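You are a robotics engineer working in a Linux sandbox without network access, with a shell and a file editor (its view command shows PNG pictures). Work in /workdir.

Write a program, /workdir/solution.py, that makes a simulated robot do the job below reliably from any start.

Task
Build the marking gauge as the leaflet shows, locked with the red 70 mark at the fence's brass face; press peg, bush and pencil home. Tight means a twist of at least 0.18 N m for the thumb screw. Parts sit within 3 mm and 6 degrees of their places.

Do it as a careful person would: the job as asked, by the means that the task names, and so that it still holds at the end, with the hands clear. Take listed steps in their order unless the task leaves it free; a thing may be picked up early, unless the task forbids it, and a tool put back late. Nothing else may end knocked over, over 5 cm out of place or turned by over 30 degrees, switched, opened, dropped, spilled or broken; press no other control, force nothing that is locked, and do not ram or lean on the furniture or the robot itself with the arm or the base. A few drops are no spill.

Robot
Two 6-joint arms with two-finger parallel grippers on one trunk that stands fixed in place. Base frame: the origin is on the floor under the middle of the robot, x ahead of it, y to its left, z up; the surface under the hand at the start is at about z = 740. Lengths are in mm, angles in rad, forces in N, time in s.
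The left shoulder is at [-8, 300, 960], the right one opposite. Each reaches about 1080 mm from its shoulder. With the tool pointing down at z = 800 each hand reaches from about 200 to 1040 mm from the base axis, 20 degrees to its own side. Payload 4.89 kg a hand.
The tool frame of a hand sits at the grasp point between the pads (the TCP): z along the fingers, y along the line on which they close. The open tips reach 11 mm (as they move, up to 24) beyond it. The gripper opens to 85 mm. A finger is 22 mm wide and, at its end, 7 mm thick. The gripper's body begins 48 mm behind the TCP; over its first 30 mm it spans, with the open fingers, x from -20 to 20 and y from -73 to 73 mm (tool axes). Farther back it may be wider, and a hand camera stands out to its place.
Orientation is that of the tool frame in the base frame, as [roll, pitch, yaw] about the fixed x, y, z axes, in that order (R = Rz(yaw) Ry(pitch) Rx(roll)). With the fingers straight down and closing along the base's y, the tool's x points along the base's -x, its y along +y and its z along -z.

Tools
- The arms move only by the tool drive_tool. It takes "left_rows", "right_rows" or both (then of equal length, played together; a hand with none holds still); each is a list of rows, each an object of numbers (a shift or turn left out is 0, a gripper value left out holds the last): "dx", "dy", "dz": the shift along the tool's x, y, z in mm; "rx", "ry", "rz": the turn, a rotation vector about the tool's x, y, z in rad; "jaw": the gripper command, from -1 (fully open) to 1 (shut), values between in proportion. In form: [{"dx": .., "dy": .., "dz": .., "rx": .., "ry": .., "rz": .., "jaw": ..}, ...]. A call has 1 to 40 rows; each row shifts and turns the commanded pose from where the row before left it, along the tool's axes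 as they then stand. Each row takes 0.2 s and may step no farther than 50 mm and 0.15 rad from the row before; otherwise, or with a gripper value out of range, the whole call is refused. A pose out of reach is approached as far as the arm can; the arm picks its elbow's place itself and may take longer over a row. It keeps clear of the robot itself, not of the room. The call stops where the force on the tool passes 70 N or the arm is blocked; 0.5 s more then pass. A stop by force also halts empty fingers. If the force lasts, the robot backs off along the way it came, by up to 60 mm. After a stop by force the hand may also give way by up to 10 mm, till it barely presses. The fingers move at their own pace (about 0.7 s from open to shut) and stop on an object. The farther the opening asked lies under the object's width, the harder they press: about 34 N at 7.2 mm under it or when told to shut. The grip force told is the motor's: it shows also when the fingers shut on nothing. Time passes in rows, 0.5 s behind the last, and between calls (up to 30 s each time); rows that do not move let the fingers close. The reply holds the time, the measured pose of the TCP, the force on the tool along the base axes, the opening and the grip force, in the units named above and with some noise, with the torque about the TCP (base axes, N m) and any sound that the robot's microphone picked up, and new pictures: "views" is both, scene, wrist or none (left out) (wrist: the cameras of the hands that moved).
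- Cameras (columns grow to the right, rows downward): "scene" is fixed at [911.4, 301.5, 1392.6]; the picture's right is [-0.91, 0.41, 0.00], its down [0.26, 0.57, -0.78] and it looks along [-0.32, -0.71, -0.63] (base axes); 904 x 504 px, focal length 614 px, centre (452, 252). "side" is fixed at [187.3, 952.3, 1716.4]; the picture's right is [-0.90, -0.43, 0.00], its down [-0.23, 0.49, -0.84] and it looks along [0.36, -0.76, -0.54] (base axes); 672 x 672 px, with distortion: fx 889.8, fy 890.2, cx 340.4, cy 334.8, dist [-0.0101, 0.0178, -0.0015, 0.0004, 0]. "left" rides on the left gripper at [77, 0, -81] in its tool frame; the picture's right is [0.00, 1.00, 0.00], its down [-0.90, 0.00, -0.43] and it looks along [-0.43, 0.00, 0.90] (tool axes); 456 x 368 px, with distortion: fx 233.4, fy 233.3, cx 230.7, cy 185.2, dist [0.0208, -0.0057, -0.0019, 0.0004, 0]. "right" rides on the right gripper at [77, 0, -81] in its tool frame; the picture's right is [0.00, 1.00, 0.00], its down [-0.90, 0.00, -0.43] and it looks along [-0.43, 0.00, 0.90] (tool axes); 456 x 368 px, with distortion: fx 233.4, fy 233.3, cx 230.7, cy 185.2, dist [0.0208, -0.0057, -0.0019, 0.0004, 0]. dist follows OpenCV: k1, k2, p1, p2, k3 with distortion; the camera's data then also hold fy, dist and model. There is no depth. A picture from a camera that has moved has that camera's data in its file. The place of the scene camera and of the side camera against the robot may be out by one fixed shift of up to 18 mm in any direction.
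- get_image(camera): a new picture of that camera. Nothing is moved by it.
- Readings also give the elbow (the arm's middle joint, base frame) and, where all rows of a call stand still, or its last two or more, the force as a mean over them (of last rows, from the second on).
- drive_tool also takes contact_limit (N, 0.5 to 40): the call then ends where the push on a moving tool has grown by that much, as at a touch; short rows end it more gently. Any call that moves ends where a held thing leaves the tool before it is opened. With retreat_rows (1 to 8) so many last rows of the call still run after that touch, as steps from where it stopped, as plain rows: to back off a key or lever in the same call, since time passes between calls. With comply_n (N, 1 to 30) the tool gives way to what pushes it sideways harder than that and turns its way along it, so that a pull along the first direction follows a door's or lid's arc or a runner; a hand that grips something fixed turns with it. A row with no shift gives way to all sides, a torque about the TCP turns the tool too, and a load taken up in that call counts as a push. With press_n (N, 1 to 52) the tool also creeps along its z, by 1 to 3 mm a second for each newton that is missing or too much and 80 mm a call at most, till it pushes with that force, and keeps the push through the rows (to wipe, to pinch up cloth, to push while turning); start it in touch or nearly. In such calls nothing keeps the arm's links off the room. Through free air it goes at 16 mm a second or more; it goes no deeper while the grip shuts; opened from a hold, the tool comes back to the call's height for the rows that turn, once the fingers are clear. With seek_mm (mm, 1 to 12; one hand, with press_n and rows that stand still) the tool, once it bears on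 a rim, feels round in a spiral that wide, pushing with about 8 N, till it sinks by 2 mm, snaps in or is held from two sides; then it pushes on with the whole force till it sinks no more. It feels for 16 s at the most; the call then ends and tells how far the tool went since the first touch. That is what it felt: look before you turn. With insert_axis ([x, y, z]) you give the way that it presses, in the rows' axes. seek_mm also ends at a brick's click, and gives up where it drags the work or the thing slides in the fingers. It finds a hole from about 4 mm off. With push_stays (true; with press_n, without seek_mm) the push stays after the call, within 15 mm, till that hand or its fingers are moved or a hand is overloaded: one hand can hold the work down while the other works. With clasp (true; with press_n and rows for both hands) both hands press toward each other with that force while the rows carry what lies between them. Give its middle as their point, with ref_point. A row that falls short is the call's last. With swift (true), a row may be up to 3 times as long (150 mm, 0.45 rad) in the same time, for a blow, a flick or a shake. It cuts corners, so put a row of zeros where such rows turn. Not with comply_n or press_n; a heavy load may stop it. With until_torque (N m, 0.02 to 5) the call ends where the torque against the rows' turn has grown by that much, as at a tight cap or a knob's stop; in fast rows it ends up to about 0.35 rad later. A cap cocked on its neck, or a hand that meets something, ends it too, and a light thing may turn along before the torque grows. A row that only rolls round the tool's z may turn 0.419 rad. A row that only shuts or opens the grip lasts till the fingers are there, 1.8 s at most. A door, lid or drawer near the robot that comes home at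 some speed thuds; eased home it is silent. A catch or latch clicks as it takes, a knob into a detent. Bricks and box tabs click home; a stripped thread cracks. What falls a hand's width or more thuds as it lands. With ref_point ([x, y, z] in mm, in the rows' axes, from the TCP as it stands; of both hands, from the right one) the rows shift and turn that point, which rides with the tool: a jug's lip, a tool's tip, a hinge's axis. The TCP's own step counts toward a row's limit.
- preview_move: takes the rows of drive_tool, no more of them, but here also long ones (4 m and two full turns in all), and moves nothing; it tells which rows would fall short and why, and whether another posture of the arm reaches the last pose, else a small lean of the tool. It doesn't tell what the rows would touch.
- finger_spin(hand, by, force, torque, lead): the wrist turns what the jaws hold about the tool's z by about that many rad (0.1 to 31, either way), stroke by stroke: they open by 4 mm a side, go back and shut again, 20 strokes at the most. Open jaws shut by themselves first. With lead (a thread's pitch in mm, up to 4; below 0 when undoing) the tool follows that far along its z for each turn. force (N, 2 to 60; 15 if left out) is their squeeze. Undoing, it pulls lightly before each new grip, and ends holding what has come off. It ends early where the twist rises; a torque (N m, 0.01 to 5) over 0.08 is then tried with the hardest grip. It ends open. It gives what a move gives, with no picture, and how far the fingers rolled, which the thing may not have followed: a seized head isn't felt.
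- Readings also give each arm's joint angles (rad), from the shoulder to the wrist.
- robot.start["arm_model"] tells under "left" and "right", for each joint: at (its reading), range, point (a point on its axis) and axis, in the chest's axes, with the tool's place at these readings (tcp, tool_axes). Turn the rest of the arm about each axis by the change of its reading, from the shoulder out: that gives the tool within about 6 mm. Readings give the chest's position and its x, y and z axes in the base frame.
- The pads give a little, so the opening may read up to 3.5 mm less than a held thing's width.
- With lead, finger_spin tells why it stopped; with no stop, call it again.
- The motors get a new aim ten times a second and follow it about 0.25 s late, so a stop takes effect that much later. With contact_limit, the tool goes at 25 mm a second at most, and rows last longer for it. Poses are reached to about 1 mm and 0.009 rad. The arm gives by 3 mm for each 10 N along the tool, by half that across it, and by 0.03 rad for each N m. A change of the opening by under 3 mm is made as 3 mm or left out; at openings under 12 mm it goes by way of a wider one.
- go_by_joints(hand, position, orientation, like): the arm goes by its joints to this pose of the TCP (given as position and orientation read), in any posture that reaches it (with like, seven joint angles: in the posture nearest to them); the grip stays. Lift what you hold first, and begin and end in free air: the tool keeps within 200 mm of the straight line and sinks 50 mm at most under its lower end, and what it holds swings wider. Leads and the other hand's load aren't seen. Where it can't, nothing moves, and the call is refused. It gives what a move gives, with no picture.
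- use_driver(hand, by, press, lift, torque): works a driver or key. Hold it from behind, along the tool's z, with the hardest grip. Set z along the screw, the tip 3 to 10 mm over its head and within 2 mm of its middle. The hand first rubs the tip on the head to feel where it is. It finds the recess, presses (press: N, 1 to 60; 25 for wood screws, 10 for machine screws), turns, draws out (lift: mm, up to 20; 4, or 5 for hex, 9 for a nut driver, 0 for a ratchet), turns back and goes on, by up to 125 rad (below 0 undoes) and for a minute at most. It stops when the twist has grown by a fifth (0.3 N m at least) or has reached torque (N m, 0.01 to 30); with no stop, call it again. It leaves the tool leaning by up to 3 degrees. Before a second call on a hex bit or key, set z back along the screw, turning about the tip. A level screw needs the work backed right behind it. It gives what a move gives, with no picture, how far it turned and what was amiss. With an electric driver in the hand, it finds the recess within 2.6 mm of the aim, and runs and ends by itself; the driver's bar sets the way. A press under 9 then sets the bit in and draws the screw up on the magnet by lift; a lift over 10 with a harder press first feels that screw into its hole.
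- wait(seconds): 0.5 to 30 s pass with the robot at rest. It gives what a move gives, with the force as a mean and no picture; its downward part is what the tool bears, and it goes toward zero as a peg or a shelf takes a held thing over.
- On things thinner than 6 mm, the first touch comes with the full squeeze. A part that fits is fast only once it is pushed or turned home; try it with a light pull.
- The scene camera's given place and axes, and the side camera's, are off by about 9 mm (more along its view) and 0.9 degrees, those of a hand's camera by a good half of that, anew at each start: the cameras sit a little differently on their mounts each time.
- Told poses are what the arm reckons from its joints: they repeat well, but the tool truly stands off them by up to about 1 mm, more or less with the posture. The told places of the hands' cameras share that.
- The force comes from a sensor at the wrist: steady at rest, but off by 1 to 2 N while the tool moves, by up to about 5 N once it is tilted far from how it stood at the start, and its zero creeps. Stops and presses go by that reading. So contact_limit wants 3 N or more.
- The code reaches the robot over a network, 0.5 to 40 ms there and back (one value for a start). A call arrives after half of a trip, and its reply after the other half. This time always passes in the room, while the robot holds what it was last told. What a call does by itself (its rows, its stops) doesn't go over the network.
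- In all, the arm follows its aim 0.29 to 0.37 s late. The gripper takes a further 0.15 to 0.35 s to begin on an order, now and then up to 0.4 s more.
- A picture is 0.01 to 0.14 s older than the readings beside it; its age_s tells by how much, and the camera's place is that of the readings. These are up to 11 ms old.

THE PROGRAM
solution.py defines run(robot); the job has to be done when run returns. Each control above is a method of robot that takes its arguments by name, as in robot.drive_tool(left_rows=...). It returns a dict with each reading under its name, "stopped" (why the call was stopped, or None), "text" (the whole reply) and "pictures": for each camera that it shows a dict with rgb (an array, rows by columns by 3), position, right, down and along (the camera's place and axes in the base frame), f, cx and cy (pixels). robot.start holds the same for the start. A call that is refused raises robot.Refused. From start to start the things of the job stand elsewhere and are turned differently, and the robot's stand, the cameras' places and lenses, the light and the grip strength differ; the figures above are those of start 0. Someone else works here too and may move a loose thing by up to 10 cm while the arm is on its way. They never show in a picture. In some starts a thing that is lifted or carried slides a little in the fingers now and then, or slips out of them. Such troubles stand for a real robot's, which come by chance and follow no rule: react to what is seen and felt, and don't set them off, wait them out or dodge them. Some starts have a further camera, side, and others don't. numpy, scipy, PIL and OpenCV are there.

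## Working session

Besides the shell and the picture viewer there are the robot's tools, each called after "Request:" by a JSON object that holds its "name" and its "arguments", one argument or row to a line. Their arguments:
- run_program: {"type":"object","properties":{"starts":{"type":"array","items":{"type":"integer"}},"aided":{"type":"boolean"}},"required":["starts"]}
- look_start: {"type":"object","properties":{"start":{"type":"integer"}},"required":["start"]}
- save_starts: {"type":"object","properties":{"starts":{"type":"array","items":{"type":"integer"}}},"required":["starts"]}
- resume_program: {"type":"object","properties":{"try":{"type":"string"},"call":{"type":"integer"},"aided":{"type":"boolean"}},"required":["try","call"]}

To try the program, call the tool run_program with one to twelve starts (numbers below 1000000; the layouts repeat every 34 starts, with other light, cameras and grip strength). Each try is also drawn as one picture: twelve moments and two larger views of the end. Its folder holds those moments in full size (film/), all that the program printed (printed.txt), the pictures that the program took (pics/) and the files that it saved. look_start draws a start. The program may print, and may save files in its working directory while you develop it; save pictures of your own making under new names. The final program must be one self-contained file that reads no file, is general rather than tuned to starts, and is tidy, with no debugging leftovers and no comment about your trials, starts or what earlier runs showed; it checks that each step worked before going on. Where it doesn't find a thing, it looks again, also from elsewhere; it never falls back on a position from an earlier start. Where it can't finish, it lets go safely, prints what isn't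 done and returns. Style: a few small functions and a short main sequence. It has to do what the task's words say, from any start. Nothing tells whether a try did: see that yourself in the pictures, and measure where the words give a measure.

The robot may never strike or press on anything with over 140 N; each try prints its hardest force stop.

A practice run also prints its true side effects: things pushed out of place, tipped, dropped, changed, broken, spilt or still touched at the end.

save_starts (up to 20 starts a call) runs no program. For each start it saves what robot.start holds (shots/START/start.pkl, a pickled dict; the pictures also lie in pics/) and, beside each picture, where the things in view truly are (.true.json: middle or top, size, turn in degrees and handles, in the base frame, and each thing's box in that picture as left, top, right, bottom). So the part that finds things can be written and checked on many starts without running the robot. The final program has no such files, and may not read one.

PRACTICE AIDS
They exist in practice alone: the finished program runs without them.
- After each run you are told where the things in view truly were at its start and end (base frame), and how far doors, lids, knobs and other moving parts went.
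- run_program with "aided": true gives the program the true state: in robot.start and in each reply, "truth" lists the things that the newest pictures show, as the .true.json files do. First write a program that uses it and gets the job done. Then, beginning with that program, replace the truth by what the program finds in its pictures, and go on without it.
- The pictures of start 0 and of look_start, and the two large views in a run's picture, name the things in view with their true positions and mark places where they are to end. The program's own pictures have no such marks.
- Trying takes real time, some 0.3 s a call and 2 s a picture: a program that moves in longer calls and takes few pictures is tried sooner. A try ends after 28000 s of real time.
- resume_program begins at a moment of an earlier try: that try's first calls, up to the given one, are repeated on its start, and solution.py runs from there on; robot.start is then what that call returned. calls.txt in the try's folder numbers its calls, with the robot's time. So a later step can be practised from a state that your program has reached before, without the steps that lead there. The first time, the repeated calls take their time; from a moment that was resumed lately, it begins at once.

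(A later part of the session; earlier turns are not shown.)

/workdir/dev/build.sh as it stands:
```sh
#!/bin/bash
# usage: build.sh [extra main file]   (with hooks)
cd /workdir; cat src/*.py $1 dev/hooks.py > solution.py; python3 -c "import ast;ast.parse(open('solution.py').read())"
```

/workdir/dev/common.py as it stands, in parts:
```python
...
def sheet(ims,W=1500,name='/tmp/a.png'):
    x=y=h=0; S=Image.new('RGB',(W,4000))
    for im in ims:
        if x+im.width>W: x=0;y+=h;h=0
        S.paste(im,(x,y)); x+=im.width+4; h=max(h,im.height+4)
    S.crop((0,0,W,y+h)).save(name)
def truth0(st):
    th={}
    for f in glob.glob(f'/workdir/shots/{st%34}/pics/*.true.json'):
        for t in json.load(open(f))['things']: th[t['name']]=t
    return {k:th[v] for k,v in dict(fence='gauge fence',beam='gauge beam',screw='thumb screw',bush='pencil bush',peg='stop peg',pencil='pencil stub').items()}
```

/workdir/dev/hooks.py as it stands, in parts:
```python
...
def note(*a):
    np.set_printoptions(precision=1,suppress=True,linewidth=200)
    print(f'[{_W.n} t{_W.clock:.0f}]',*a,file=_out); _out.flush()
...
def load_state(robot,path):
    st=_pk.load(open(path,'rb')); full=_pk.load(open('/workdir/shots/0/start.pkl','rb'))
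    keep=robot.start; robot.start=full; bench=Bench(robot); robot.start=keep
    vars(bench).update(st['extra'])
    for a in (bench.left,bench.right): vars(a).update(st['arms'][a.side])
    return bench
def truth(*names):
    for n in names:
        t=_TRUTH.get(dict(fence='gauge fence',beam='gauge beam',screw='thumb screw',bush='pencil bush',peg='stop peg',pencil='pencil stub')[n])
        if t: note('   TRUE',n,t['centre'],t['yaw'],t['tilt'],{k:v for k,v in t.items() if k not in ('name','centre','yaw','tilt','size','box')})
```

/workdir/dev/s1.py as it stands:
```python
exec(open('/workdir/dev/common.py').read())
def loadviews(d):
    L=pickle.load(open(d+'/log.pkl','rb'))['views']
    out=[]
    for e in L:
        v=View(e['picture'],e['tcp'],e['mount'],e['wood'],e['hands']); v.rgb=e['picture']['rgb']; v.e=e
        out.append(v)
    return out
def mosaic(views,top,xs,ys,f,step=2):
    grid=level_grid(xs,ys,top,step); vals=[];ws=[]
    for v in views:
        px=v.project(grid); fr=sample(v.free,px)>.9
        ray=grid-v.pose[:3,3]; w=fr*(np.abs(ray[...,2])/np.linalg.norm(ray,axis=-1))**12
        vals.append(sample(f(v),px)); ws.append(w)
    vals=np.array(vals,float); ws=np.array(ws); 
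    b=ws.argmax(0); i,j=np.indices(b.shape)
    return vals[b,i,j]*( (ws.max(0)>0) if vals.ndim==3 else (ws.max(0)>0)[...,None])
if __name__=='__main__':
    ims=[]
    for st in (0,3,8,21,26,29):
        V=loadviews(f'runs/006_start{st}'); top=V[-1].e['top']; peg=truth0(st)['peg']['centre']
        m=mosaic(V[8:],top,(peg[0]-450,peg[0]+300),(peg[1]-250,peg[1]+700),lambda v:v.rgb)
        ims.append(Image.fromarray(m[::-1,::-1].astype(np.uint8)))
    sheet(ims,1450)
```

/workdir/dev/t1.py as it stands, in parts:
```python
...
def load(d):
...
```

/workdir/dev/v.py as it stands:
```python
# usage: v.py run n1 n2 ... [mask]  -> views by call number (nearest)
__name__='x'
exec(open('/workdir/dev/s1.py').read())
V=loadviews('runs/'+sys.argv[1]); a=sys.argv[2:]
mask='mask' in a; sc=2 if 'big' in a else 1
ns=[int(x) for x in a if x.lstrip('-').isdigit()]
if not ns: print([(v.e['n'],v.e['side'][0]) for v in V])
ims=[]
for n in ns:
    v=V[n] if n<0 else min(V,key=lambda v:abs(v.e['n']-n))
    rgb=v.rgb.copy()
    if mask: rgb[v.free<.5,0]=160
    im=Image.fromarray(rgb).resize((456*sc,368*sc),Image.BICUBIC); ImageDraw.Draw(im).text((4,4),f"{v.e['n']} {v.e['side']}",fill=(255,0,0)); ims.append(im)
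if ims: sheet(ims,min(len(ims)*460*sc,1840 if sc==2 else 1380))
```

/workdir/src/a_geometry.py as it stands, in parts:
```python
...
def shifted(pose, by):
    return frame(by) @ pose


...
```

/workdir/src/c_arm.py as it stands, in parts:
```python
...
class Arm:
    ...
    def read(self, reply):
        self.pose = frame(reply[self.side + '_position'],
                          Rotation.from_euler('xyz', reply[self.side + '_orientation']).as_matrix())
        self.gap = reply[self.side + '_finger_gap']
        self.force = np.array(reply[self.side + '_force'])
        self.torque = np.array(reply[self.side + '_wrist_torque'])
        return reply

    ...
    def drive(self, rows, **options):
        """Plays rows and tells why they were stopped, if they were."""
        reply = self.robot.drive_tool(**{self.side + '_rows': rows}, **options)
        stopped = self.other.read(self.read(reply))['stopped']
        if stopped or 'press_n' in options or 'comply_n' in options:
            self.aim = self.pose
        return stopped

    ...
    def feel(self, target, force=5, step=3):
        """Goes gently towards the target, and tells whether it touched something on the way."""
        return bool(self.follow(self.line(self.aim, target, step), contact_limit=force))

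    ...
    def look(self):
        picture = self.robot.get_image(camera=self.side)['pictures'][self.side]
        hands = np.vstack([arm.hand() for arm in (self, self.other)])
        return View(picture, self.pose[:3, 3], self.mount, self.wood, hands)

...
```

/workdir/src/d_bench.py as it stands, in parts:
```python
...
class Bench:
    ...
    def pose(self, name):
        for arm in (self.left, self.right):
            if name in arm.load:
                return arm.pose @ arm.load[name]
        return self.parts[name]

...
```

```bash
cd /workdir; cat runs/027_start31/notes.txt | cut -c1-300
```

```text
[2 t544]    TRUE beam [455.0, -229.0, 767.0] -90.0 1 {'foot_top_z': [756.0, 779.0]}
[2 t544]    TRUE bush [455.0, -314.0, 771.0] 37.0 1 {'foot_top_z': [756.0, 786.0]}
[2 t544] [ 454.5 -133.5  781.7] [-0.3  0.9  3. ]
[4 t546]    TRUE beam [455.0, -229.0, 767.0] -90.0 0 {'foot_top_z': [758.0, 777.0]}
[4 t546]    TRUE bush [455.0, -314.0, 773.0] 38.0 0 {'foot_top_z': [758.0, 787.0]}
[6 t547]    TRUE beam [455.0, -229.0, 767.0] -90.0 0 {'foot_top_z': [757.0, 777.0]}
[6 t547]    TRUE bush [455.0, -314.0, 772.0] 38.0 0 {'foot_top_z': [757.0, 787.0]}
[6 t547] take pencil hold [ 0.  -0.  53.1] width 10 along [  0.  -0. -10.]
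[9 t552] spot pencil [ 783.9 -509.6  786.4] yaw -27.8 tilt 0.0 0.8333333 moved [-0.2  1.5 -0. ]
[12 t556]     drive_tool right {'contact_limit': 8} [784.5, -509.6, 829.4] F [-0.6, 0.2, 1.0] M [-0.02, -0.08, 0.02] gap 24.2 
[14 t558] gripped pencil 10.1 [0.2 0.2 1.2]
[16 t560]    TRUE pencil [784.0, -510.0, 836.0] -90.0 0 {'foot_top_z': [794.0, 878.0]}
[18 t564] in hand pencil shift [-0.9  0.5  0.5] turn [-0.  -2.3 -0. ] 0.55556446 gap 10.1
[19 t564]    TRUE pencil [456.0, -313.0, 845.0] -30.0 2 {'foot_top_z': [803.0, 887.0]}
[19 t564]    TRUE beam [455.0, -229.0, 767.0] -90.0 0 {'foot_top_z': [757.0, 777.0]}
[19 t564]    TRUE bush [455.0, -314.0, 772.0] 38.0 0 {'foot_top_z': [757.0, 787.0]}
[20 t564] hole by left [ 455.2 -313.3  781.4] by right [ 452.7 -310.6  781.4] 0.8210888 [ 452.8 -312.8  781.4] 0.82644874
[20 t564] STATE above saved at call 20
[21 t565]    tip above bush top [-0.7 -0.4  2.4] F [-0.3  0.1  1.4] left [ 454.4 -133.4  781.5] [ 0.4 -1.  -0.8]
[22 t570]     drive_tool right {'contact_limit': 5} [453.3, -311.6, 834.3] F [-0.6, -0.6, 2.2] M [0.02, -0.14, 0.01] gap 10.1 
[22 t570]    tip above bush top [ -0.4  -1.2 -43.2] F [-0.6 -0.6  2.2] left [ 454.4 -133.4  781.5] [ 0.7 -0.9 -0.7]
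[23 t570]    TRUE pencil [455.0, -313.0, 791.0] -30.0 2 {'foot_top_z': [748.0, 833.0]}
[23 t570]    TRUE beam [455.0, -229.0, 767.0] -90.0 0 {'foot_top_z': [757.0, 777.0]}
[23 t570]    TRUE bush [455.0, -314.0, 772.0] 38.0 0 {'foot_top_z': [757.0, 787.0]}
[24 t573]     drive_tool right {'press_n': 6, 'insert_axis': [0.02, 0.02, 1.0]} [453.5, -311.6, 833.9] F [-1.1, -0.9, 5.7] M [0.09, -0.11, 0.01] gap 10.1 
[24 t573]    tip above bush top [ -0.3  -1.2 -43.6] F [-1.1 -0.9  5.7] left [ 454.3 -133.3  781.7] [ 0.2 -1.5  0.2]
[25 t573]    TRUE pencil [455.0, -313.0, 790.0] -30.0 2 {'foot_top_z': [748.0, 832.0]}
[25 t573]    TRUE beam [455.0, -229.0, 767.0] -90.0 0 {'foot_top_z': [757.0, 777.0]}
[25 t573]    TRUE bush [455.0, -314.0, 772.0] 38.0 0 {'foot_top_z': [757.0, 786.0]}
[26 t576]     drive_tool right {'press_n': 10, 'insert_axis': [0.02, 0.02, 1.0]} [453.5, -311.7, 833.1] F [-0.4, -2.1, 10.8] M [0.11, -0.05, 0.0] gap 10.1 
[26 t576]    tip above bush top [ -0.2  -1.4 -44.4] F [-0.4 -2.1 10.8] left [ 454.3 -133.2  782. ] [ 0.5 -1.   1.2]
[27 t576]    TRUE pencil [455.0, -313.0, 789.0] -30.0 1 {'foot_top_z': [747.0, 832.0]}
[27 t576]    TRUE beam [455.0, -228.0, 767.0] -90.0 0 {'foot_top_z': [757.0, 777.0]}
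[27 t576]    TRUE bush [455.0, -314.0, 772.0] 38.0 0 {'foot_top_z': [757.0, 786.0]}
[28 t578]     drive_tool right {'press_n': 14, 'insert_axis': [0.02, 0.02, 1.0]} [454.0, -312.0, 831.8] F [-1.6, -2.5, 13.2] M [0.13, -0.17, 0.0] gap 10.1 
[28 t578]    tip above bush top [ -0.   -1.7 -45.7] F [-1.6 -2.5 13.2] left [ 454.  -133.2  782.4] [ 0.6 -1.   2.3]
[29 t578]    TRUE pencil [455.0, -313.0, 788.0] -30.0 1 {'foot_top_z': [746.0, 830.0]}
[29 t578]    TRUE beam [455.0, -228.0, 767.0] -90.0 1 {'foot_top_z': [757.0, 778.0]}
[29 t578]    TRUE bush [455.0, -313.0, 771.0] 38.0 1 {'foot_top_z': [757.0, 786.0]}
[30 t581]     drive_tool right {'press_n': 18, 'insert_axis': [0.02, 0.02, 1.0]} [454.2, -312.3, 831.1] F [-0.6, -3.3, 18.6] M [0.13, -0.17, -0.01] gap 10.1 
[30 t581]    tip above bush top [ -0.   -2.3 -46.4] F [-0.6 -3.3 18.6] left [ 454.  -133.2  783.4] [ 0.6 -0.4  4.2]
[31 t581]    TRUE pencil [455.0, -313.0, 787.0] -30.0 0 {'foot_top_z': [745.0, 829.0]}
[31 t581]    TRUE beam [455.0, -228.0, 767.0] -90.0 1 {'foot_top_z': [756.0, 779.0]}
[31 t581]    TRUE bush [455.0, -313.0, 771.0] 38.0 1 {'foot_top_z': [756.0, 785.0]}
[32 t584]     drive_tool right {'press_n': 24, 'insert_axis': [0.02, 0.02, 1.0]} [455.0, -312.9, 828.0] F [-0.9, -4.7, 22.1] M [0.27, -0.27, 0.0] gap 10.1 
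[32 t584]    tip above bush top [ -0.   -3.3 -49.5] F [-0.9 -4.7 22.1] left [ 454.1 -133.   784.2] [ 0.6 -0.3  6.6]
[33 t584]    TRUE pencil [456.0, -313.0, 786.0] -28.0 1 {'foot_top_z': [744.0, 829.0]}
[33 t584]    TRUE beam [455.0, -228.0, 767.0] -90.0 2 {'foot_top_z': [755.0, 780.0]}
[33 t584]    TRUE bush [456.0, -313.0, 770.0] 38.0 2 {'foot_top_z': [755.0, 785.0]}
[34 t586]     drive_tool right {'press_n': 1, 'insert_axis': [0.02, 0.02, 1.0]} [453.5, -312.2, 829.6] F [0.7, -1.8, 1.2] M [-0.07, -0.28, 0.02] gap 10.1 
[34 t586]    tip above bush top [ -0.7  -1.5 -47.9] F [ 0.7 -1.8  1.2] left [ 453.8 -132.8  782.7] [0.2 1.3 1.3]
[35 t586]    TRUE pencil [454.0, -313.0, 788.0] -28.0 1 {'foot_top_z': [746.0, 830.0]}
[35 t586]    TRUE beam [454.0, -228.0, 767.0] -90.0 1 {'foot_top_z': [756.0, 778.0]}
[35 t586]    TRUE bush [454.0, -313.0, 771.0] 37.0 1 {'foot_top_z': [757.0, 786.0]}
[38 t589]    TRUE pencil [454.0, -314.0, 788.0] -28.0 1 {'foot_top_z': [746.0, 830.0]}
[38 t589]    TRUE beam [454.0, -229.0, 767.0] -90.0 1 {'foot_top_z': [757.0, 778.0]}
[38 t589]    TRUE bush [454.0, -314.0, 771.0] 37.0 1 {'foot_top_z': [757.0, 786.0]}
[40 t590]    TRUE pencil [455.0, -314.0, 789.0] -28.0 0 {'foot_top_z': [747.0, 831.0]}
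[40 t590]    TRUE beam [455.0, -229.0, 767.0] -90.0 0 {'foot_top_z': [758.0, 777.0]}
[40 t590]    TRUE bush [455.0, -314.0, 772.0] 37.0 0 {'foot_top_z': [758.0, 787.0]}
[43 t593]    TRUE pencil [455.0, -314.0, 790.0] -28.0 0 {'foot_top_z': [748.0, 832.0]}
[43 t593]    TRUE beam [455.0, -229.0, 767.0] -90.0 0 {'foot_top_z': [758.0, 777.0]}
[43 t593]    TRUE bush [455.0, -314.0, 773.0] 37.0 0 {'foot_top_z': [758.0, 787.0]}
[43 t593]    TRUE peg [455.0, -144.0, 776.0] 149.0 0 {'foot_top_z': [761.0, 791.0]}
[43 t593]    TRUE fence [455.0, -231.0, 768.0] -90.0 0 {'foot_top_z': [740.0, 796.0]}
[43 t593]    TRUE screw [455.0, -231.0, 797.0] -178.0 0 {'foot_top_z': [777.0, 817.0]}
[45 t595] real 79.64783978462219
```

```bash
cd /workdir; python3 dev/v.py 027_start31 20 23 35 38 43 45; ls start0/pics; cat start0/pics/000_scene.json | head -30; python3 -c "
import json;d=json.load(open('shots/0/pics/000_scene.true.json'));print(json.dumps(d)[:2500])"
```

```text
000_left.json
000_left.png
000_right.json
000_right.png
000_scene.json
000_scene.png
000_side.json
000_side.png
{"position": [911.4, 301.5, 1392.6], "right": [-0.913, 0.408, 0.0], "down": [0.2564, 0.5738, -0.7778], "along": [-0.3173, -0.7101, -0.6285], "f": 613.7, "cx": 452.0, "cy": 252.0, "age_s": 0.129}{"time_s": 0.0, "things": [{"name": "gauge fence", "centre": [850.0, -492.0, 768.0], "size": [30.0, 66.0, 56.0], "yaw": 175.0, "tilt": 0, "foot_top_z": [740.0, 796.0], "box": [248, 235, 278, 288]}, {"name": "gauge beam", "centre": [585.0, -275.0, 749.0], "size": [200.0, 22.0, 19.0], "yaw": -84.0, "tilt": 0, "foot_top_z": [740.0, 759.0], "box": [438, 266, 525, 362]}, {"name": "thumb screw", "centre": [823.0, -221.0, 753.0], "size": [26.0, 26.0, 40.0], "yaw": 140.0, "tilt": 90, "foot_top_z": [740.0, 766.0], "box": [311, 375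, 345, 397]}, {"name": "stop peg", "centre": [785.0, -453.0, 775.0], "size": [14.0, 14.0, 30.0], "yaw": -90.0, "tilt": 0, "foot_top_z": [760.0, 790.0], "box": [304, 251, 312, 263]}, {"name": "pencil bush", "centre": [805.0, -123.0, 750.0], "size": [21.0, 21.0, 29.0], "yaw": 68.0, "tilt": 80, "foot_top_z": [737.0, 762.0], "box": [360, 432, 378, 462]}, {"name": "pencil stub", "centre": [784.0, -411.0, 786.0], "size": [10.0, 10.0, 84.0], "yaw": -90.0, "tilt": 1, "foot_top_z": [744.0, 828.0], "box": [311, 247, 321, 279]}, {"name": "orange nail tin", "centre": [650.0, 52.0, 769.0], "size": [41.0, 41.0, 58.0], "yaw": -113.0, "tilt": 0, "foot_top_z": [740.0, 798.0], "box": [549, 484, 591, 504]}, {"name": "handle knob", "centre": [580.0, 90.0, 751.0], "size": [28.0, 28.0, 22.0], "yaw": -90.0, "tilt": 0, "foot_top_z": [740.0, 762.0]}, {"name": "yellow nail tin", "centre": [650.0, 130.0, 769.0], "size": [41.0, 41.0, 58.0], "yaw": -130.0, "tilt": 0, "foot_top_z": [740.0, 798.0]}, {"name": "black nail tin", "centre": [728.0, 52.0, 769.0], "size": [41.0, 41.0, 58.0], "yaw": -79.0, "tilt": 0, "foot_top_z": [740.0, 798.0]}, {"name": "white nail tin", "centre": [728.0, 130.0, 769.0], "size": [41.0, 41.0, 58.0], "yaw": -96.0, "tilt": 0, "foot_top_z": [740.0, 798.0]}, {"name": "blue nail tin", "centre": [806.0, 52.0, 769.0], "size": [41.0, 41.0, 58.0], "yaw": -45.0, "tilt": 0, "foot_top_z": [740.0, 798.0]}, {"name": "red nail tin", "centre": [806.0, 130.0, 769.0], "size": [41.0, 41.0, 58.0], "yaw": -62.0, "tilt": 0, "foot_top_z": [740.0, 798.0]}]}
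```

View /tmp/a.png

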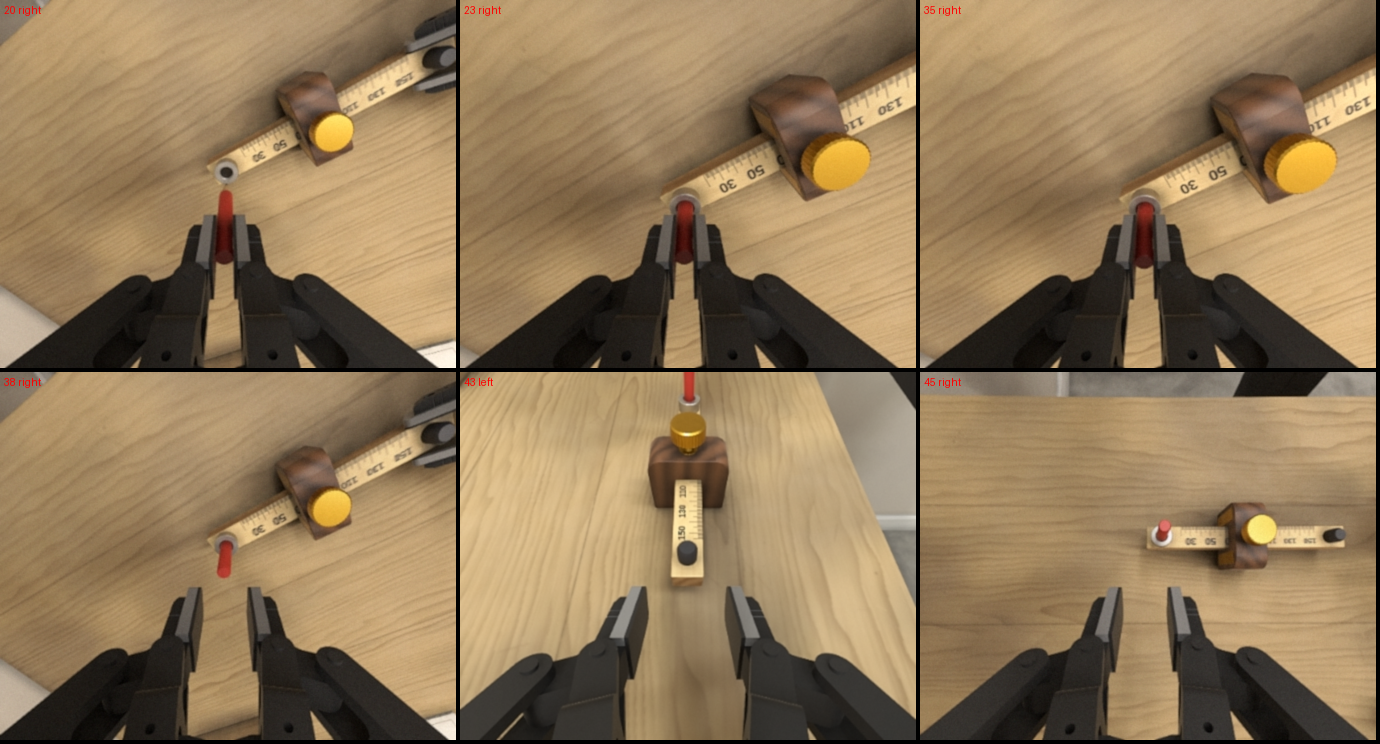

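View /workdir/runs/027_start31/film.png

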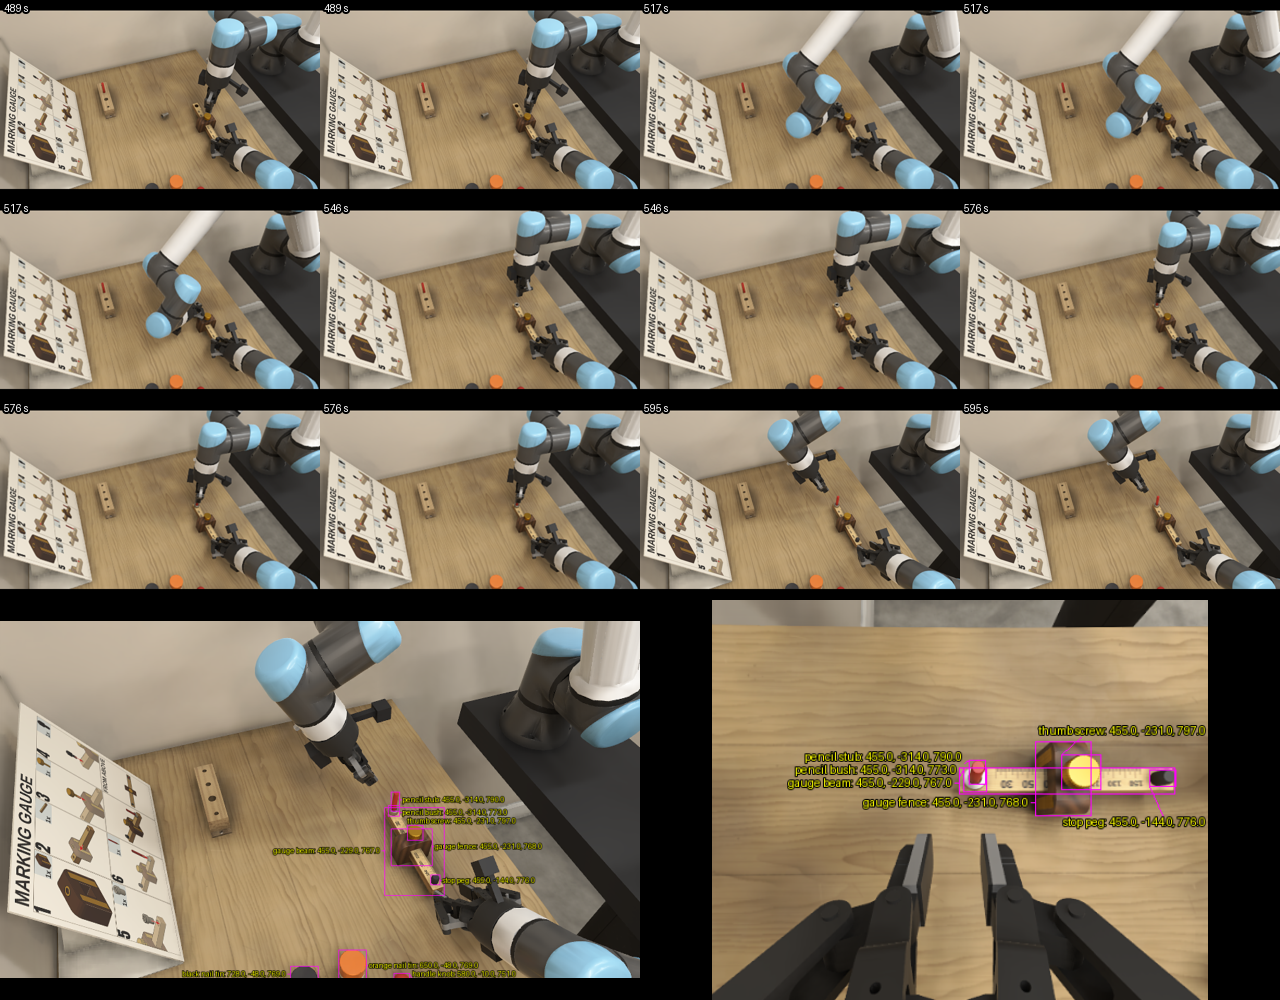

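```bash
cd /workdir; cat > dev/x12.py <<'EOF'


def run(robot):
    bench = load_state(robot, '/workdir/runs/027_start31/above.state')
    left, right = bench.left, bench.right
    arm = right; name = 'pencil'
    left.read(right.read(robot.wait(seconds=.5))); right.aim = right.pose
    axis = (-Z @ arm.pose[:3, :3]).tolist()
    here = arm.pose
    arm.feel(shifted(here, Z * 10), 4, 1); note('pull', arm.pose[:3, 3] - here[:3, 3]); arm.look(); truth(name, 'bush', 'beam')
    arm.feel(here, 4, 1)
    for f in (20, 25, 28, 32, 36, 42, 1):
        arm.drive([{}] * 10, press_n=f, insert_axis=axis); note('left', left.pose[:3, 3], left.force); arm.look(); truth(name, 'beam', 'bush')
    here = arm.pose
    arm.feel(shifted(here, Z * 10), 4, 1); note('pull', arm.pose[:3, 3] - here[:3, 3]); arm.look(); truth(name, 'bush', 'beam')
EOF
dev/build.sh dev/x12.py
```

```text
(no output)
```

Request:
{"name": "resume_program", "arguments": {
  "try": "027_start31",
  "call": 348,
  "aided": true
}}

```text
start 31: the program ran to its end; ended at 612 s after 20 calls; force stops 0; side effects: pg beam is still touched; pg pencil is still touched; picture: runs/028_start31/film.png
truly, at the start (base frame, mm): gauge fence middle [539.0, -399.0, 768.0], turned 81.0 degrees; gauge beam middle [755.0, -257.0, 749.0], turned 95.0 degrees; thumb screw middle [756.0, -392.0, 753.0], turned -15.0 degrees; stop peg middle [785.0, -553.0, 775.0], turned -90.0 degrees; pencil bush middle [581.0, -332.0, 750.0], turned -160.0 degrees; pencil stub middle [784.0, -510.0, 786.0], turned -90.0 degrees; handle knob middle [580.0, -10.0, 751.0], turned -90.0 degrees; orange nail tin middle [650.0, -48.0, 769.0], turned -113.0 degrees; yellow nail tin middle [650.0, 30.0, 769.0], turned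 -130.0 degrees; black nail tin middle [728.0, -48.0, 769.0], turned -79.0 degrees; white nail tin middle [728.0, 30.0, 769.0], turned -96.0 degrees
truly, at the end (base frame, mm): gauge fence middle [454.0, -231.0, 768.0], turned -90.0 degrees; gauge beam middle [454.0, -228.0, 768.0], turned -90.0 degrees; thumb screw middle [454.0, -231.0, 797.0], turned -178.0 degrees; stop peg middle [454.0, -143.0, 777.0], turned 148.0 degrees; pencil bush middle [453.0, -313.0, 772.0], turned 37.0 degrees; pencil stub middle [454.0, -313.0, 788.0], turned -25.0 degrees; handle knob middle [580.0, -10.0, 751.0], turned -90.0 degrees; orange nail tin middle [650.0, -48.0, 769.0], turned -113.0 degrees; yellow nail tin middle [650.0, 30.0, 769.0], turned -130.0 degrees; black nail tin middle [728.0, -48.0, 769.0], turned -79.0 degrees; white nail tin middle [728.0, 30.0, 769.0], turned -96.0 degrees; blue nail tin middle [806.0, -48.0, 769.0], turned -45.0 degrees; red nail tin middle [806.0, 30.0, 769.0], turned -62.0 degrees; tote floor middle [660.0, 220.0, 747.0], turned -90.0 degrees
```

```bash
cd /workdir; cat runs/028_start31/notes.txt | cut -c1-300
```

```text
[1 t587]     wait right {'seconds': 0.5} [453.2, -312.1, 829.8] F [0.7, -2.1, 1.3] M [-0.06, -0.26, 0.02] gap 10.1 
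[2 t590]     drive_tool right {'contact_limit': 4} [453.4, -311.8, 839.7] F [-0.6, -0.7, -0.5] M [-0.08, -0.13, 0.0] gap 10.1 
[2 t590] pull [0.2 0.3 9.9]
[3 t590]    TRUE pencil [454.0, -313.0, 798.0] -28.0 1 {'foot_top_z': [756.0, 840.0]}
[3 t590]    TRUE bush [454.0, -313.0, 772.0] 37.0 0 {'foot_top_z': [757.0, 786.0]}
[3 t590]    TRUE beam [454.0, -228.0, 767.0] -90.0 0 {'foot_top_z': [757.0, 777.0]}
[4 t591]     drive_tool right {'contact_limit': 4} [452.9, -312.1, 838.5] F [-0.5, -0.3, 0.4] M [0.04, -0.07, -0.02] gap 10.1 stopped in row 4 (right hand): TOUCH
[5 t594]     drive_tool right {'press_n': 20, 'insert_axis': [0.02, 0.02, 1.0]} [453.6, -312.6, 828.8] F [-2.4, -4.6, 18.8] M [0.08, -0.07, 0.01] gap 10.1 
[5 t594] left [ 453.9 -133.2  783.6] [-0.6 -1.6  3.5]
[6 t594]    TRUE pencil [455.0, -313.0, 787.0] -27.0 1 {'foot_top_z': [745.0, 829.0]}
[6 t594]    TRUE beam [454.0, -228.0, 767.0] -90.0 1 {'foot_top_z': [755.0, 779.0]}
[6 t594]    TRUE bush [454.0, -313.0, 770.0] 37.0 1 {'foot_top_z': [756.0, 785.0]}
[7 t597]     drive_tool right {'press_n': 25, 'insert_axis': [0.02, 0.02, 1.0]} [454.4, -313.0, 825.6] F [-2.3, -4.4, 22.9] M [0.21, -0.22, -0.02] gap 10.1 
[7 t597] left [ 453.9 -132.9  784.6] [ 0.  -1.   6.2]
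[8 t597]    TRUE pencil [455.0, -313.0, 786.0] -26.0 1 {'foot_top_z': [744.0, 828.0]}
[8 t597]    TRUE beam [455.0, -228.0, 768.0] -90.0 2 {'foot_top_z': [754.0, 781.0]}
[8 t597]    TRUE bush [455.0, -313.0, 769.0] 38.0 2 {'foot_top_z': [754.0, 784.0]}
[9 t599]     drive_tool right {'press_n': 28, 'insert_axis': [0.02, 0.02, 1.0]} [454.7, -312.4, 817.7] F [-1.4, -2.1, 21.9] M [0.05, -0.17, -0.01] gap 10.1 heard: snap
[9 t599] left [ 454.1 -132.8  785.6] [ 0.2 -0.7  7.8]
[10 t599]    TRUE pencil [456.0, -313.0, 785.0] -25.0 2 {'foot_top_z': [743.0, 827.0]}
[10 t599]    TRUE beam [455.0, -228.0, 768.0] -90.0 3 {'foot_top_z': [754.0, 782.0]}
[10 t599]    TRUE bush [455.0, -313.0, 769.0] 38.0 2 {'foot_top_z': [754.0, 784.0]}
[11 t602]     drive_tool right {'press_n': 32, 'insert_axis': [0.02, 0.02, 1.0]} [454.6, -312.7, 807.5] F [-1.9, -3.2, 27.4] M [0.08, -0.19, -0.03] gap 10.1 
[11 t602] left [ 454.1 -133.1  786.2] [ 0.  -1.6  9.7]
[12 t602]    TRUE pencil [456.0, -313.0, 784.0] -24.0 2 {'foot_top_z': [742.0, 826.0]}
[12 t602]    TRUE beam [455.0, -228.0, 768.0] -90.0 3 {'foot_top_z': [753.0, 783.0]}
[12 t602]    TRUE bush [455.0, -313.0, 768.0] 38.0 3 {'foot_top_z': [753.0, 784.0]}
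[13 t605]     drive_tool right {'press_n': 36, 'insert_axis': [0.02, 0.02, 1.0]} [454.9, -313.0, 806.7] F [-1.8, -4.3, 35.4] M [0.26, -0.2, -0.09] gap 10.1 
[13 t605] left [ 453.9 -132.9  787.5] [-0.1 -1.9 12.7]
[14 t605]    TRUE pencil [456.0, -313.0, 783.0] -24.0 2 {'foot_top_z': [741.0, 825.0]}
[14 t605]    TRUE beam [455.0, -228.0, 768.0] -90.0 4 {'foot_top_z': [752.0, 784.0]}
[14 t605]    TRUE bush [456.0, -313.0, 767.0] 38.0 4 {'foot_top_z': [752.0, 783.0]}
[15 t607]     drive_tool right {'press_n': 42, 'insert_axis': [0.02, 0.02, 1.0]} [455.2, -313.0, 805.8] F [-2.5, -4.9, 41.0] M [0.46, -0.17, -0.06] gap 10.1 
[15 t607] left [ 454.  -132.9  788.5] [-0.1 -1.8 14.6]
[16 t607]    TRUE pencil [456.0, -313.0, 782.0] -24.0 2 {'foot_top_z': [740.0, 824.0]}
[16 t607]    TRUE beam [455.0, -228.0, 768.0] -89.0 5 {'foot_top_z': [751.0, 785.0]}
[16 t607]    TRUE bush [456.0, -313.0, 766.0] 38.0 4 {'foot_top_z': [751.0, 782.0]}
[17 t610]     drive_tool right {'press_n': 1, 'insert_axis': [0.02, 0.02, 1.0]} [453.8, -311.8, 809.8] F [0.6, -2.4, 1.5] M [0.01, -0.35, -0.07] gap 10.1 
[17 t610] left [ 454.2 -132.   783.3] [0.1 2.1 2.5]
[18 t610]    TRUE pencil [455.0, -313.0, 786.0] -25.0 2 {'foot_top_z': [744.0, 828.0]}
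[18 t610]    TRUE beam [454.0, -227.0, 768.0] -90.0 1 {'foot_top_z': [755.0, 780.0]}
[18 t610]    TRUE bush [454.0, -313.0, 770.0] 37.0 1 {'foot_top_z': [756.0, 785.0]}
[19 t612]     drive_tool right {'contact_limit': 4} [452.8, -311.9, 811.4] F [-0.7, -0.7, 0.6] M [-0.03, -0.18, -0.04] gap 10.1 stopped in row 6 (right hand): TOUCH
[19 t612] pull [-1.  -0.1  1.6]
[20 t612]    TRUE pencil [454.0, -313.0, 788.0] -25.0 1 {'foot_top_z': [746.0, 830.0]}
[20 t612]    TRUE bush [453.0, -313.0, 772.0] 37.0 1 {'foot_top_z': [757.0, 787.0]}
[20 t612]    TRUE beam [454.0, -228.0, 768.0] -90.0 1 {'foot_top_z': [757.0, 778.0]}
[20 t612] real 47.78811478614807
```

```bash
cd /workdir; cat dev/s1.py; python3 dev/v.py 020_start31; python3 dev/v.py 022_start31; python3 dev/v.py 016_start31;  cat > /tmp/z.py <<'EOF'
__name__='x'
exec(open('/workdir/dev/s1.py').read())
ims=[]
for run,n in (('020_start31',10),('020_start31',13),('022_start31',26)):
    V=[v for v in loadviews('runs/'+run) if v.e['side']=='left']
    v=min(V,key=lambda v:abs(v.e['n']-n))
    ims.append(Image.fromarray(v.rgb[20:200,140:320]).resize((720,720),Image.BICUBIC))
sheet(ims,2200)
EOF
python3 /tmp/z.py
```

```text
exec(open('/workdir/dev/common.py').read())
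def loadviews(d):
    L=pickle.load(open(d+'/log.pkl','rb'))['views']
    out=[]
    for e in L:
        v=View(e['picture'],e['tcp'],e['mount'],e['wood'],e['hands']); v.rgb=e['picture']['rgb']; v.e=e
        out.append(v)
    return out
def mosaic(views,top,xs,ys,f,step=2):
    grid=level_grid(xs,ys,top,step); vals=[];ws=[]
    for v in views:
        px=v.project(grid); fr=sample(v.free,px)>.9
        ray=grid-v.pose[:3,3]; w=fr*(np.abs(ray[...,2])/np.linalg.norm(ray,axis=-1))**12
        vals.append(sample(f(v),px)); ws.append(w)
    vals=np.array(vals,float); ws=np.array(ws); 
    b=ws.argmax(0); i,j=np.indices(b.shape)
    return vals[b,i,j]*( (ws.max(0)>0) if vals.ndim==3 else (ws.max(0)>0)[...,None])
if __name__=='__main__':
    ims=[]
    for st in (0,3,8,21,26,29):
        V=loadviews(f'runs/006_start{st}'); top=V[-1].e['top']; peg=truth0(st)['peg']['centre']
        m=mosaic(V[8:],top,(peg[0]-450,peg[0]+300),(peg[1]-250,peg[1]+700),lambda v:v.rgb)
        ims.append(Image.fromarray(m[::-1,::-1].astype(np.uint8)))
    sheet(ims,1450)
[(9, 'r'), (10, 'l'), (12, 'r'), (13, 'l'), (15, 'r'), (16, 'l'), (18, 'r'), (19, 'l'), (21, 'r'), (22, 'l')]
[(7, 'r'), (10, 'r'), (13, 'r'), (16, 'r'), (19, 'r'), (22, 'r'), (25, 'r'), (26, 'l')]
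[(5, 'l'), (6, 'r'), (9, 'r'), (10, 'l'), (13, 'r'), (15, 'r'), (17, 'r'), (20, 'r'), (22, 'r'), (24, 'r'), (27, 'r'), (40, 'r'), (42, 'r'), (43, 'l'), (44, 'r')]
```

View /tmp/a.png

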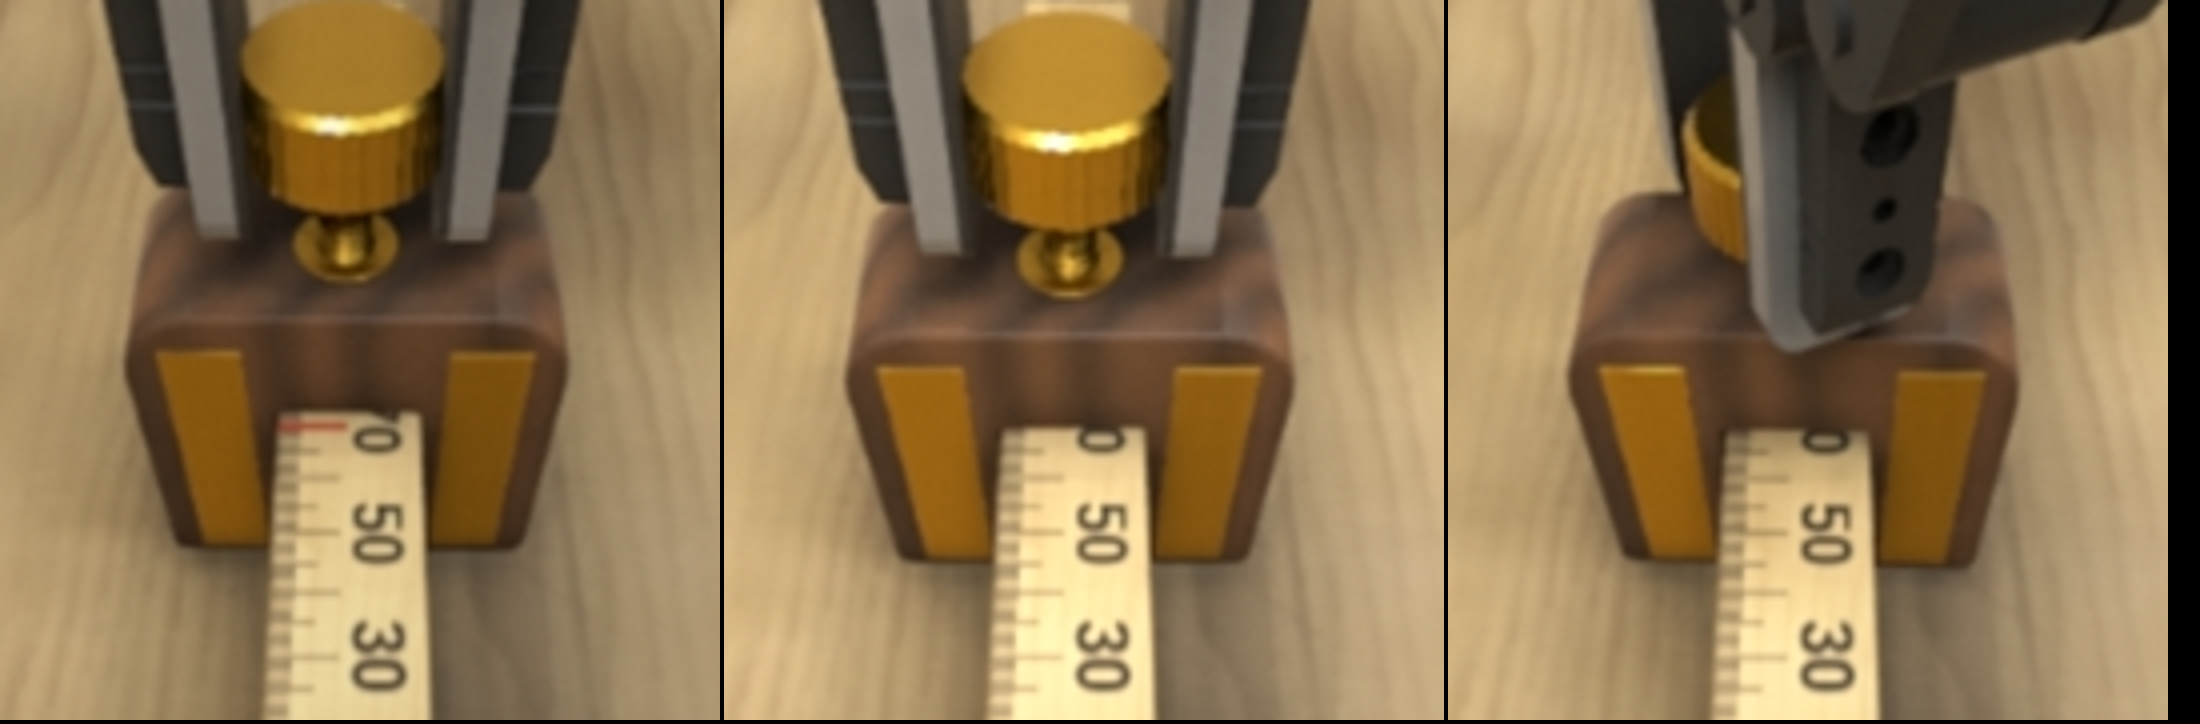

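```bash
cd /workdir; cat dev/common.py dev/fake.py; cat > /tmp/l.py <<'EOF'
exec(open('/workdir/dev/common.py').read())
for st in range(34):
    t=truth0(st); p=np.array(t['peg']['centre'])
    s=f"{st:2d} peg {p[0]:.0f},{p[1]:.0f},{p[2]:.0f} "
    for n in ('fence','beam','screw','bush'):
        if n in t:
            c=np.array(t[n]['centre']); s+=f"| {n[:2]} {c[0]-p[0]:4.0f},{c[1]-p[1]:4.0f},{c[2]-740:2.0f} y{t[n]['yaw']:4.0f} t{t[n]['tilt']:3.0f} "
    print(s)
EOF
python3 /tmp/l.py
```

```text
import pickle,sys,time,glob,json
exec(''.join(open(f).read() for f in sorted(glob.glob('/workdir/src/*.py'))))
from PIL import Image,ImageDraw
np.set_printoptions(precision=1,suppress=True,linewidth=160)
def desc(name,T):
    if T is None: return 'None'
    s=SHAPES[name]; mid=(s.points.min(0)+s.points.max(0))/2 if name!='holder' else np.zeros(3)
    yaw=heading(-T[:3,2]) if s.round else heading(T[:3,0])
    return f'{carry(T,mid)} yaw {yaw/DEG:.1f} tilt {angle(T[:3,2],Z)/DEG:.1f}'
def overlay(view,rgb,items,scale=3,crop=None):
    im=Image.fromarray((255*(rgb/255.)**.75).astype(np.uint8)).resize((rgb.shape[1]*scale,rgb.shape[0]*scale),Image.BICUBIC); d=ImageDraw.Draw(im); al=[]
    for name,T in items:
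        for c,_,px,n in outlines(SHAPES[name],T,view):
            for u,v in (px+.5)*scale: d.rectangle((u-.6,v-.6,u+.6,v+.6),fill=(0,255,255)); al.append((u,v))
    if crop and al:
        al=np.array(al); c=(al.min(0)+al.max(0))/2; im=im.crop((int(c[0]-crop/2),int(c[1]-crop/2),int(c[0]+crop/2),int(c[1]+crop/2)))
    return im
def sheet(ims,W=1500,name='/tmp/a.png'):
    x=y=h=0; S=Image.new('RGB',(W,4000))
    for im in ims:
        if x+im.width>W: x=0;y+=h;h=0
        S.paste(im,(x,y)); x+=im.width+4; h=max(h,im.height+4)
    S.crop((0,0,W,y+h)).save(name)
def truth0(st):
    th={}
    for f in glob.glob(f'/workdir/shots/{st%34}/pics/*.true.json'):
        for t in json.load(open(f))['things']: th[t['name']]=t
    return {k:th[v] for k,v in dict(fence='gauge fence',beam='gauge beam',screw='thumb screw',bush='pencil bush',peg='stop peg',pencil='pencil stub').items()}
exec(open('/workdir/dev/common.py').read())
def note(*a): print(*a)
class R: pass
def alltruth(st):
    th={}
    for f in glob.glob(f'/workdir/shots/{st%34}/pics/*.true.json'):
        for t in json.load(open(f))['things']: th[t['name']]=t
    return th
def truepose(name,t):
    s=SHAPES[name]; mid=(s.points.min(0)+s.points.max(0))/2
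    if s.round: T=frame(turn=Z*(t['yaw']+180)*DEG)@frame(turn=Y*t['tilt']*DEG)
    else: T=frame(turn=Z*t['yaw']*DEG)
    return shifted(T,np.array(t['centre'])-carry(T,mid))
FOOT={3:(74,86,6),8:(102,50,-4.4),11:(102,40,-4),26:(122,40,.8),29:(122,190,1.3),5:(110,40,1.8),23:(108,70,-2.5),31:(122,40,-1.8),0:(108,100,3.3),21:(122,40,-6.7)}
def fake(st):
    r=R(); r.start=pickle.load(open(f'/workdir/shots/{st}/start.pkl','rb'))
    b=Bench(r); t=truth0(st); x,y,_=t['peg']['centre']; b.top=740.
    h=b.parts['holder']=frame((x,y,776))
    for n in ('peg','pencil'): b.parts[n]=h@frame(Y*HOLES[n])
    for n in ('fence','beam','screw','bush'): b.parts[n]=truepose(n,t[n])
    fx,fy,sl=FOOT.get(st,(100,190,0)); way=unit(np.array([sl,100,0.]))
    b.planes=[(np.array([x,y-141,740.]),Y),(np.array([x+fx,y+fy,740.]),np.cross(Z,way)*np.sin(b.LEAFLET_LEAN)+Z*np.cos(b.LEAFLET_LEAN))]
    b.clutter=cKDTree(np.vstack([rod(21,[0],x+dx,y+dy) for dx in (-135,-57,21) for dy in (505,583)]+[rod(14,[0],x-205,y+543)])[:,:2])
    b.left.pose=b.left.aim=down((450,300,1050)); b.right.pose=b.right.aim=down((x-190,y+80,930))
    return b
 0 peg 785,-453,775 | fe   65, -39,28 y 175 t  0 | be -200, 178, 9 y -84 t  0 | sc   38, 232,13 y 140 t 90 | bu   20, 330,10 y  68 t 80 
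 1 peg 735,-553,775 | fe -172, 218,28 y 110 t  0 | be   52,  30, 9 y -91 t  0 | sc  -74, 214,13 y 104 t 90 | bu -133,  66,10 y -71 t 80 
 2 peg 735,-503,775 | fe   60,  19,28 y-130 t  0 | be -164, 238, 9 y-175 t  0 | sc  -11, 323,13 y 150 t 90 | bu  -95, 358,10 y   8 t 80 
 3 peg 735,-503,775 | fe -174, 186,28 y-146 t  0 | be  -28, 319, 9 y-103 t  0 | sc  -18, -83,13 y -76 t 90 | bu  -19, 393,28 y 178 t 72 
 4 peg 785,-503,775 | fe  -88, 352,28 y 100 t  0 | be -155,  82, 9 y -30 t  0 | sc  -38, 260,13 y -28 t 90 | bu   59, 253,10 y -80 t 80 
 5 peg 735,-453,775 | fe  -82, 274,28 y -65 t  0 | be   28, 292, 9 y  72 t  0 | sc -107,  39,13 y -15 t 90 | bu   22, 357,14 y 157 t180 
 6 peg 735,-503,775 | fe   46, -61,28 y -81 t  0 | be  -92, 345, 9 y -95 t  0 | sc -211, 151,13 y -80 t 90 | bu -134, 106,10 y-150 t 80 
 7 peg 785,-453,775 | fe -175,  78,28 y  67 t  0 | be  -18, 239, 9 y  68 t  0 | sc -113, 154,13 y 148 t 90 | bu   64, 263,10 y-144 t 80 
 8 peg 835,-503,775 | fe  -88, -31,28 y 169 t  0 | be   39,   2, 9 y  87 t  0 | sc  -63, 253,13 y -50 t 90 | bu  -64,  72,10 y-175 t 80 
 9 peg 785,-453,775 | fe   -5, 323,28 y   9 t  0 | be -111, 267, 9 y-112 t  0 | sc -216, 189,13 y-156 t 90 | bu  -44, 144,10 y   0 t 80 
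10 peg 785,-453,775 | fe -193, 168,28 y-178 t  0 | be  -64, 124, 9 y  85 t  0 | sc -142, 108,13 y -93 t 90 | bu   -5, 192,10 y -47 t 80 
11 peg 735,-603,775 | fe -122,  45,28 y 137 t  0 | be -169, 196, 9 y 140 t  0 | sc -100, 320,13 y  66 t 90 | bu   40, 170,10 y-115 t 80 
12 peg 785,-553,775 | fe -224, 192,28 y  92 t  0 | be  -94, 362, 9 y 140 t  0 | sc   -6, 215,13 y  24 t 90 | bu   63,  50,10 y-142 t 80 
13 peg 735,-503,775 | fe  -52, 158,28 y -41 t  0 | be  -41, 317, 9 y-100 t  0 | sc   64,  86,13 y -60 t 90 | bu   81, 233,10 y -63 t 80 
14 peg 735,-453,775 | fe -222,  34,28 y 113 t  0 | be -142, 324, 9 y 178 t  0 | sc   -9, 207,13 y-121 t 90 | bu   67, 156,10 y-139 t 80 
15 peg 835,-453,775 | fe -234, 154,28 y 125 t  0 | be  -45, 382, 9 y  29 t  0 | sc  -90, 281,13 y -45 t 90 | bu  -28, 162, 9 y 114 t 82 
16 peg 785,-453,775 | fe -176, 188,28 y 108 t  0 | be  -88, 343, 9 y 111 t  0 | sc -146,  40,13 y -87 t 90 | bu  -76,  15,10 y -57 t 80 
17 peg 785,-503,775 | fe -201, 224,28 y 171 t  0 | be   16, 306, 9 y  54 t  0 | sc  -78, 118,13 y  97 t 90 | bu  -95, 271,10 y 148 t 80 
18 peg 735,-603,775 | fe -114,  77,28 y-107 t  0 | be  -21, 276, 9 y  65 t  0 | sc -195, 128,13 y  94 t 90 | bu  -71, 264, 9 y 165 t 81 
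19 peg 735,-503,775 | fe -109, 278,28 y  78 t  0 | be  -52, 418, 9 y 162 t  0 | sc -129,  59,13 y -27 t 90 | bu  -92, 184,10 y  30 t 80 
20 peg 735,-503,775 | fe -167, 179,28 y -41 t  0 | be -157,  60, 9 y -13 t  0 | sc   42, -70,13 y  91 t 90 | bu  -55, 312,10 y 178 t 80 
21 peg 885,-453,775 | fe  -71, 218,28 y -55 t  0 | be  -65,  26, 9 y  88 t  0 | sc   25, 395,13 y -30 t 90 | bu  -87, 331,10 y  17 t 80 
22 peg 785,-453,775 | fe -190, 101,28 y  31 t  0 | be -106, 287, 9 y -75 t  0 | sc -207, -50,13 y-133 t 90 | bu -182, 312,10 y -77 t 80 
23 peg 785,-453,775 | fe  -43, 229,28 y-140 t  0 | be  -78, 392, 9 y  12 t  0 | sc   50,  16,13 y-143 t 90 | bu   61, -34,10 y -40 t 80 
24 peg 735,-553,775 | fe    1, 225,28 y  80 t  0 | be -133, 305, 9 y-121 t  0 | sc -161,  81,13 y-142 t 90 | bu -109,  61,10 y-139 t 80 
25 peg 785,-453,775 | fe -166, 272,28 y 163 t  0 | be  -53, 337, 9 y-123 t  0 | sc  -90, 141,13 y 160 t 90 | bu  -83,  74,10 y -62 t 80 
26 peg 785,-503,775 | fe -115, 336,28 y  69 t  0 | be -206,  62, 9 y 105 t  0 | sc  -27, 296,13 y-132 t 90 | bu   86,   6,10 y -19 t 80 
27 peg 835,-503,775 | fe  -54, 212,28 y   1 t  0 | be   44, 260, 9 y  98 t  0 | sc   65, -58,13 y -40 t 90 | bu  -76, 369,10 y -60 t 80 
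28 peg 785,-453,775 | fe -177, 161,28 y -84 t  0 | be -181, 383, 9 y 151 t  0 | sc -120, 104,13 y 146 t 90 | bu   22, 276,10 y -66 t 80 
29 peg 735,-553,775 | fe -178, 379,28 y -73 t  0 | be -180, 114, 9 y -16 t  0 | sc   11, -89,13 y-146 t 90 | bu   83,  -9,10 y -94 t 80 
30 peg 785,-453,775 | fe -191,   7,28 y  -1 t  0 | be  -99, 231, 9 y 172 t  0 | sc  -57, 334,13 y -69 t 90 | bu   32, 194,10 y-103 t 80 
31 peg 785,-553,775 | fe -246, 154,28 y  81 t  0 | be  -30, 296, 9 y  95 t  0 | sc  -29, 161,13 y -15 t 90 | bu -204, 221,10 y-160 t 80 
32 peg 735,-503,775 | fe -147, 122,28 y 120 t  0 | be  -11, 284, 9 y 136 t  0 | sc   54, 170,13 y   1 t 90 | bu   47,  90,10 y -18 t 80 
33 peg 735,-553,775 | fe -141, 314,28 y 123 t  0 | be  -42, 331, 9 y-106 t  0 | sc -118,  75,13 y-123 t 90 | bu   44, -18,10 y-101 t 80 
```

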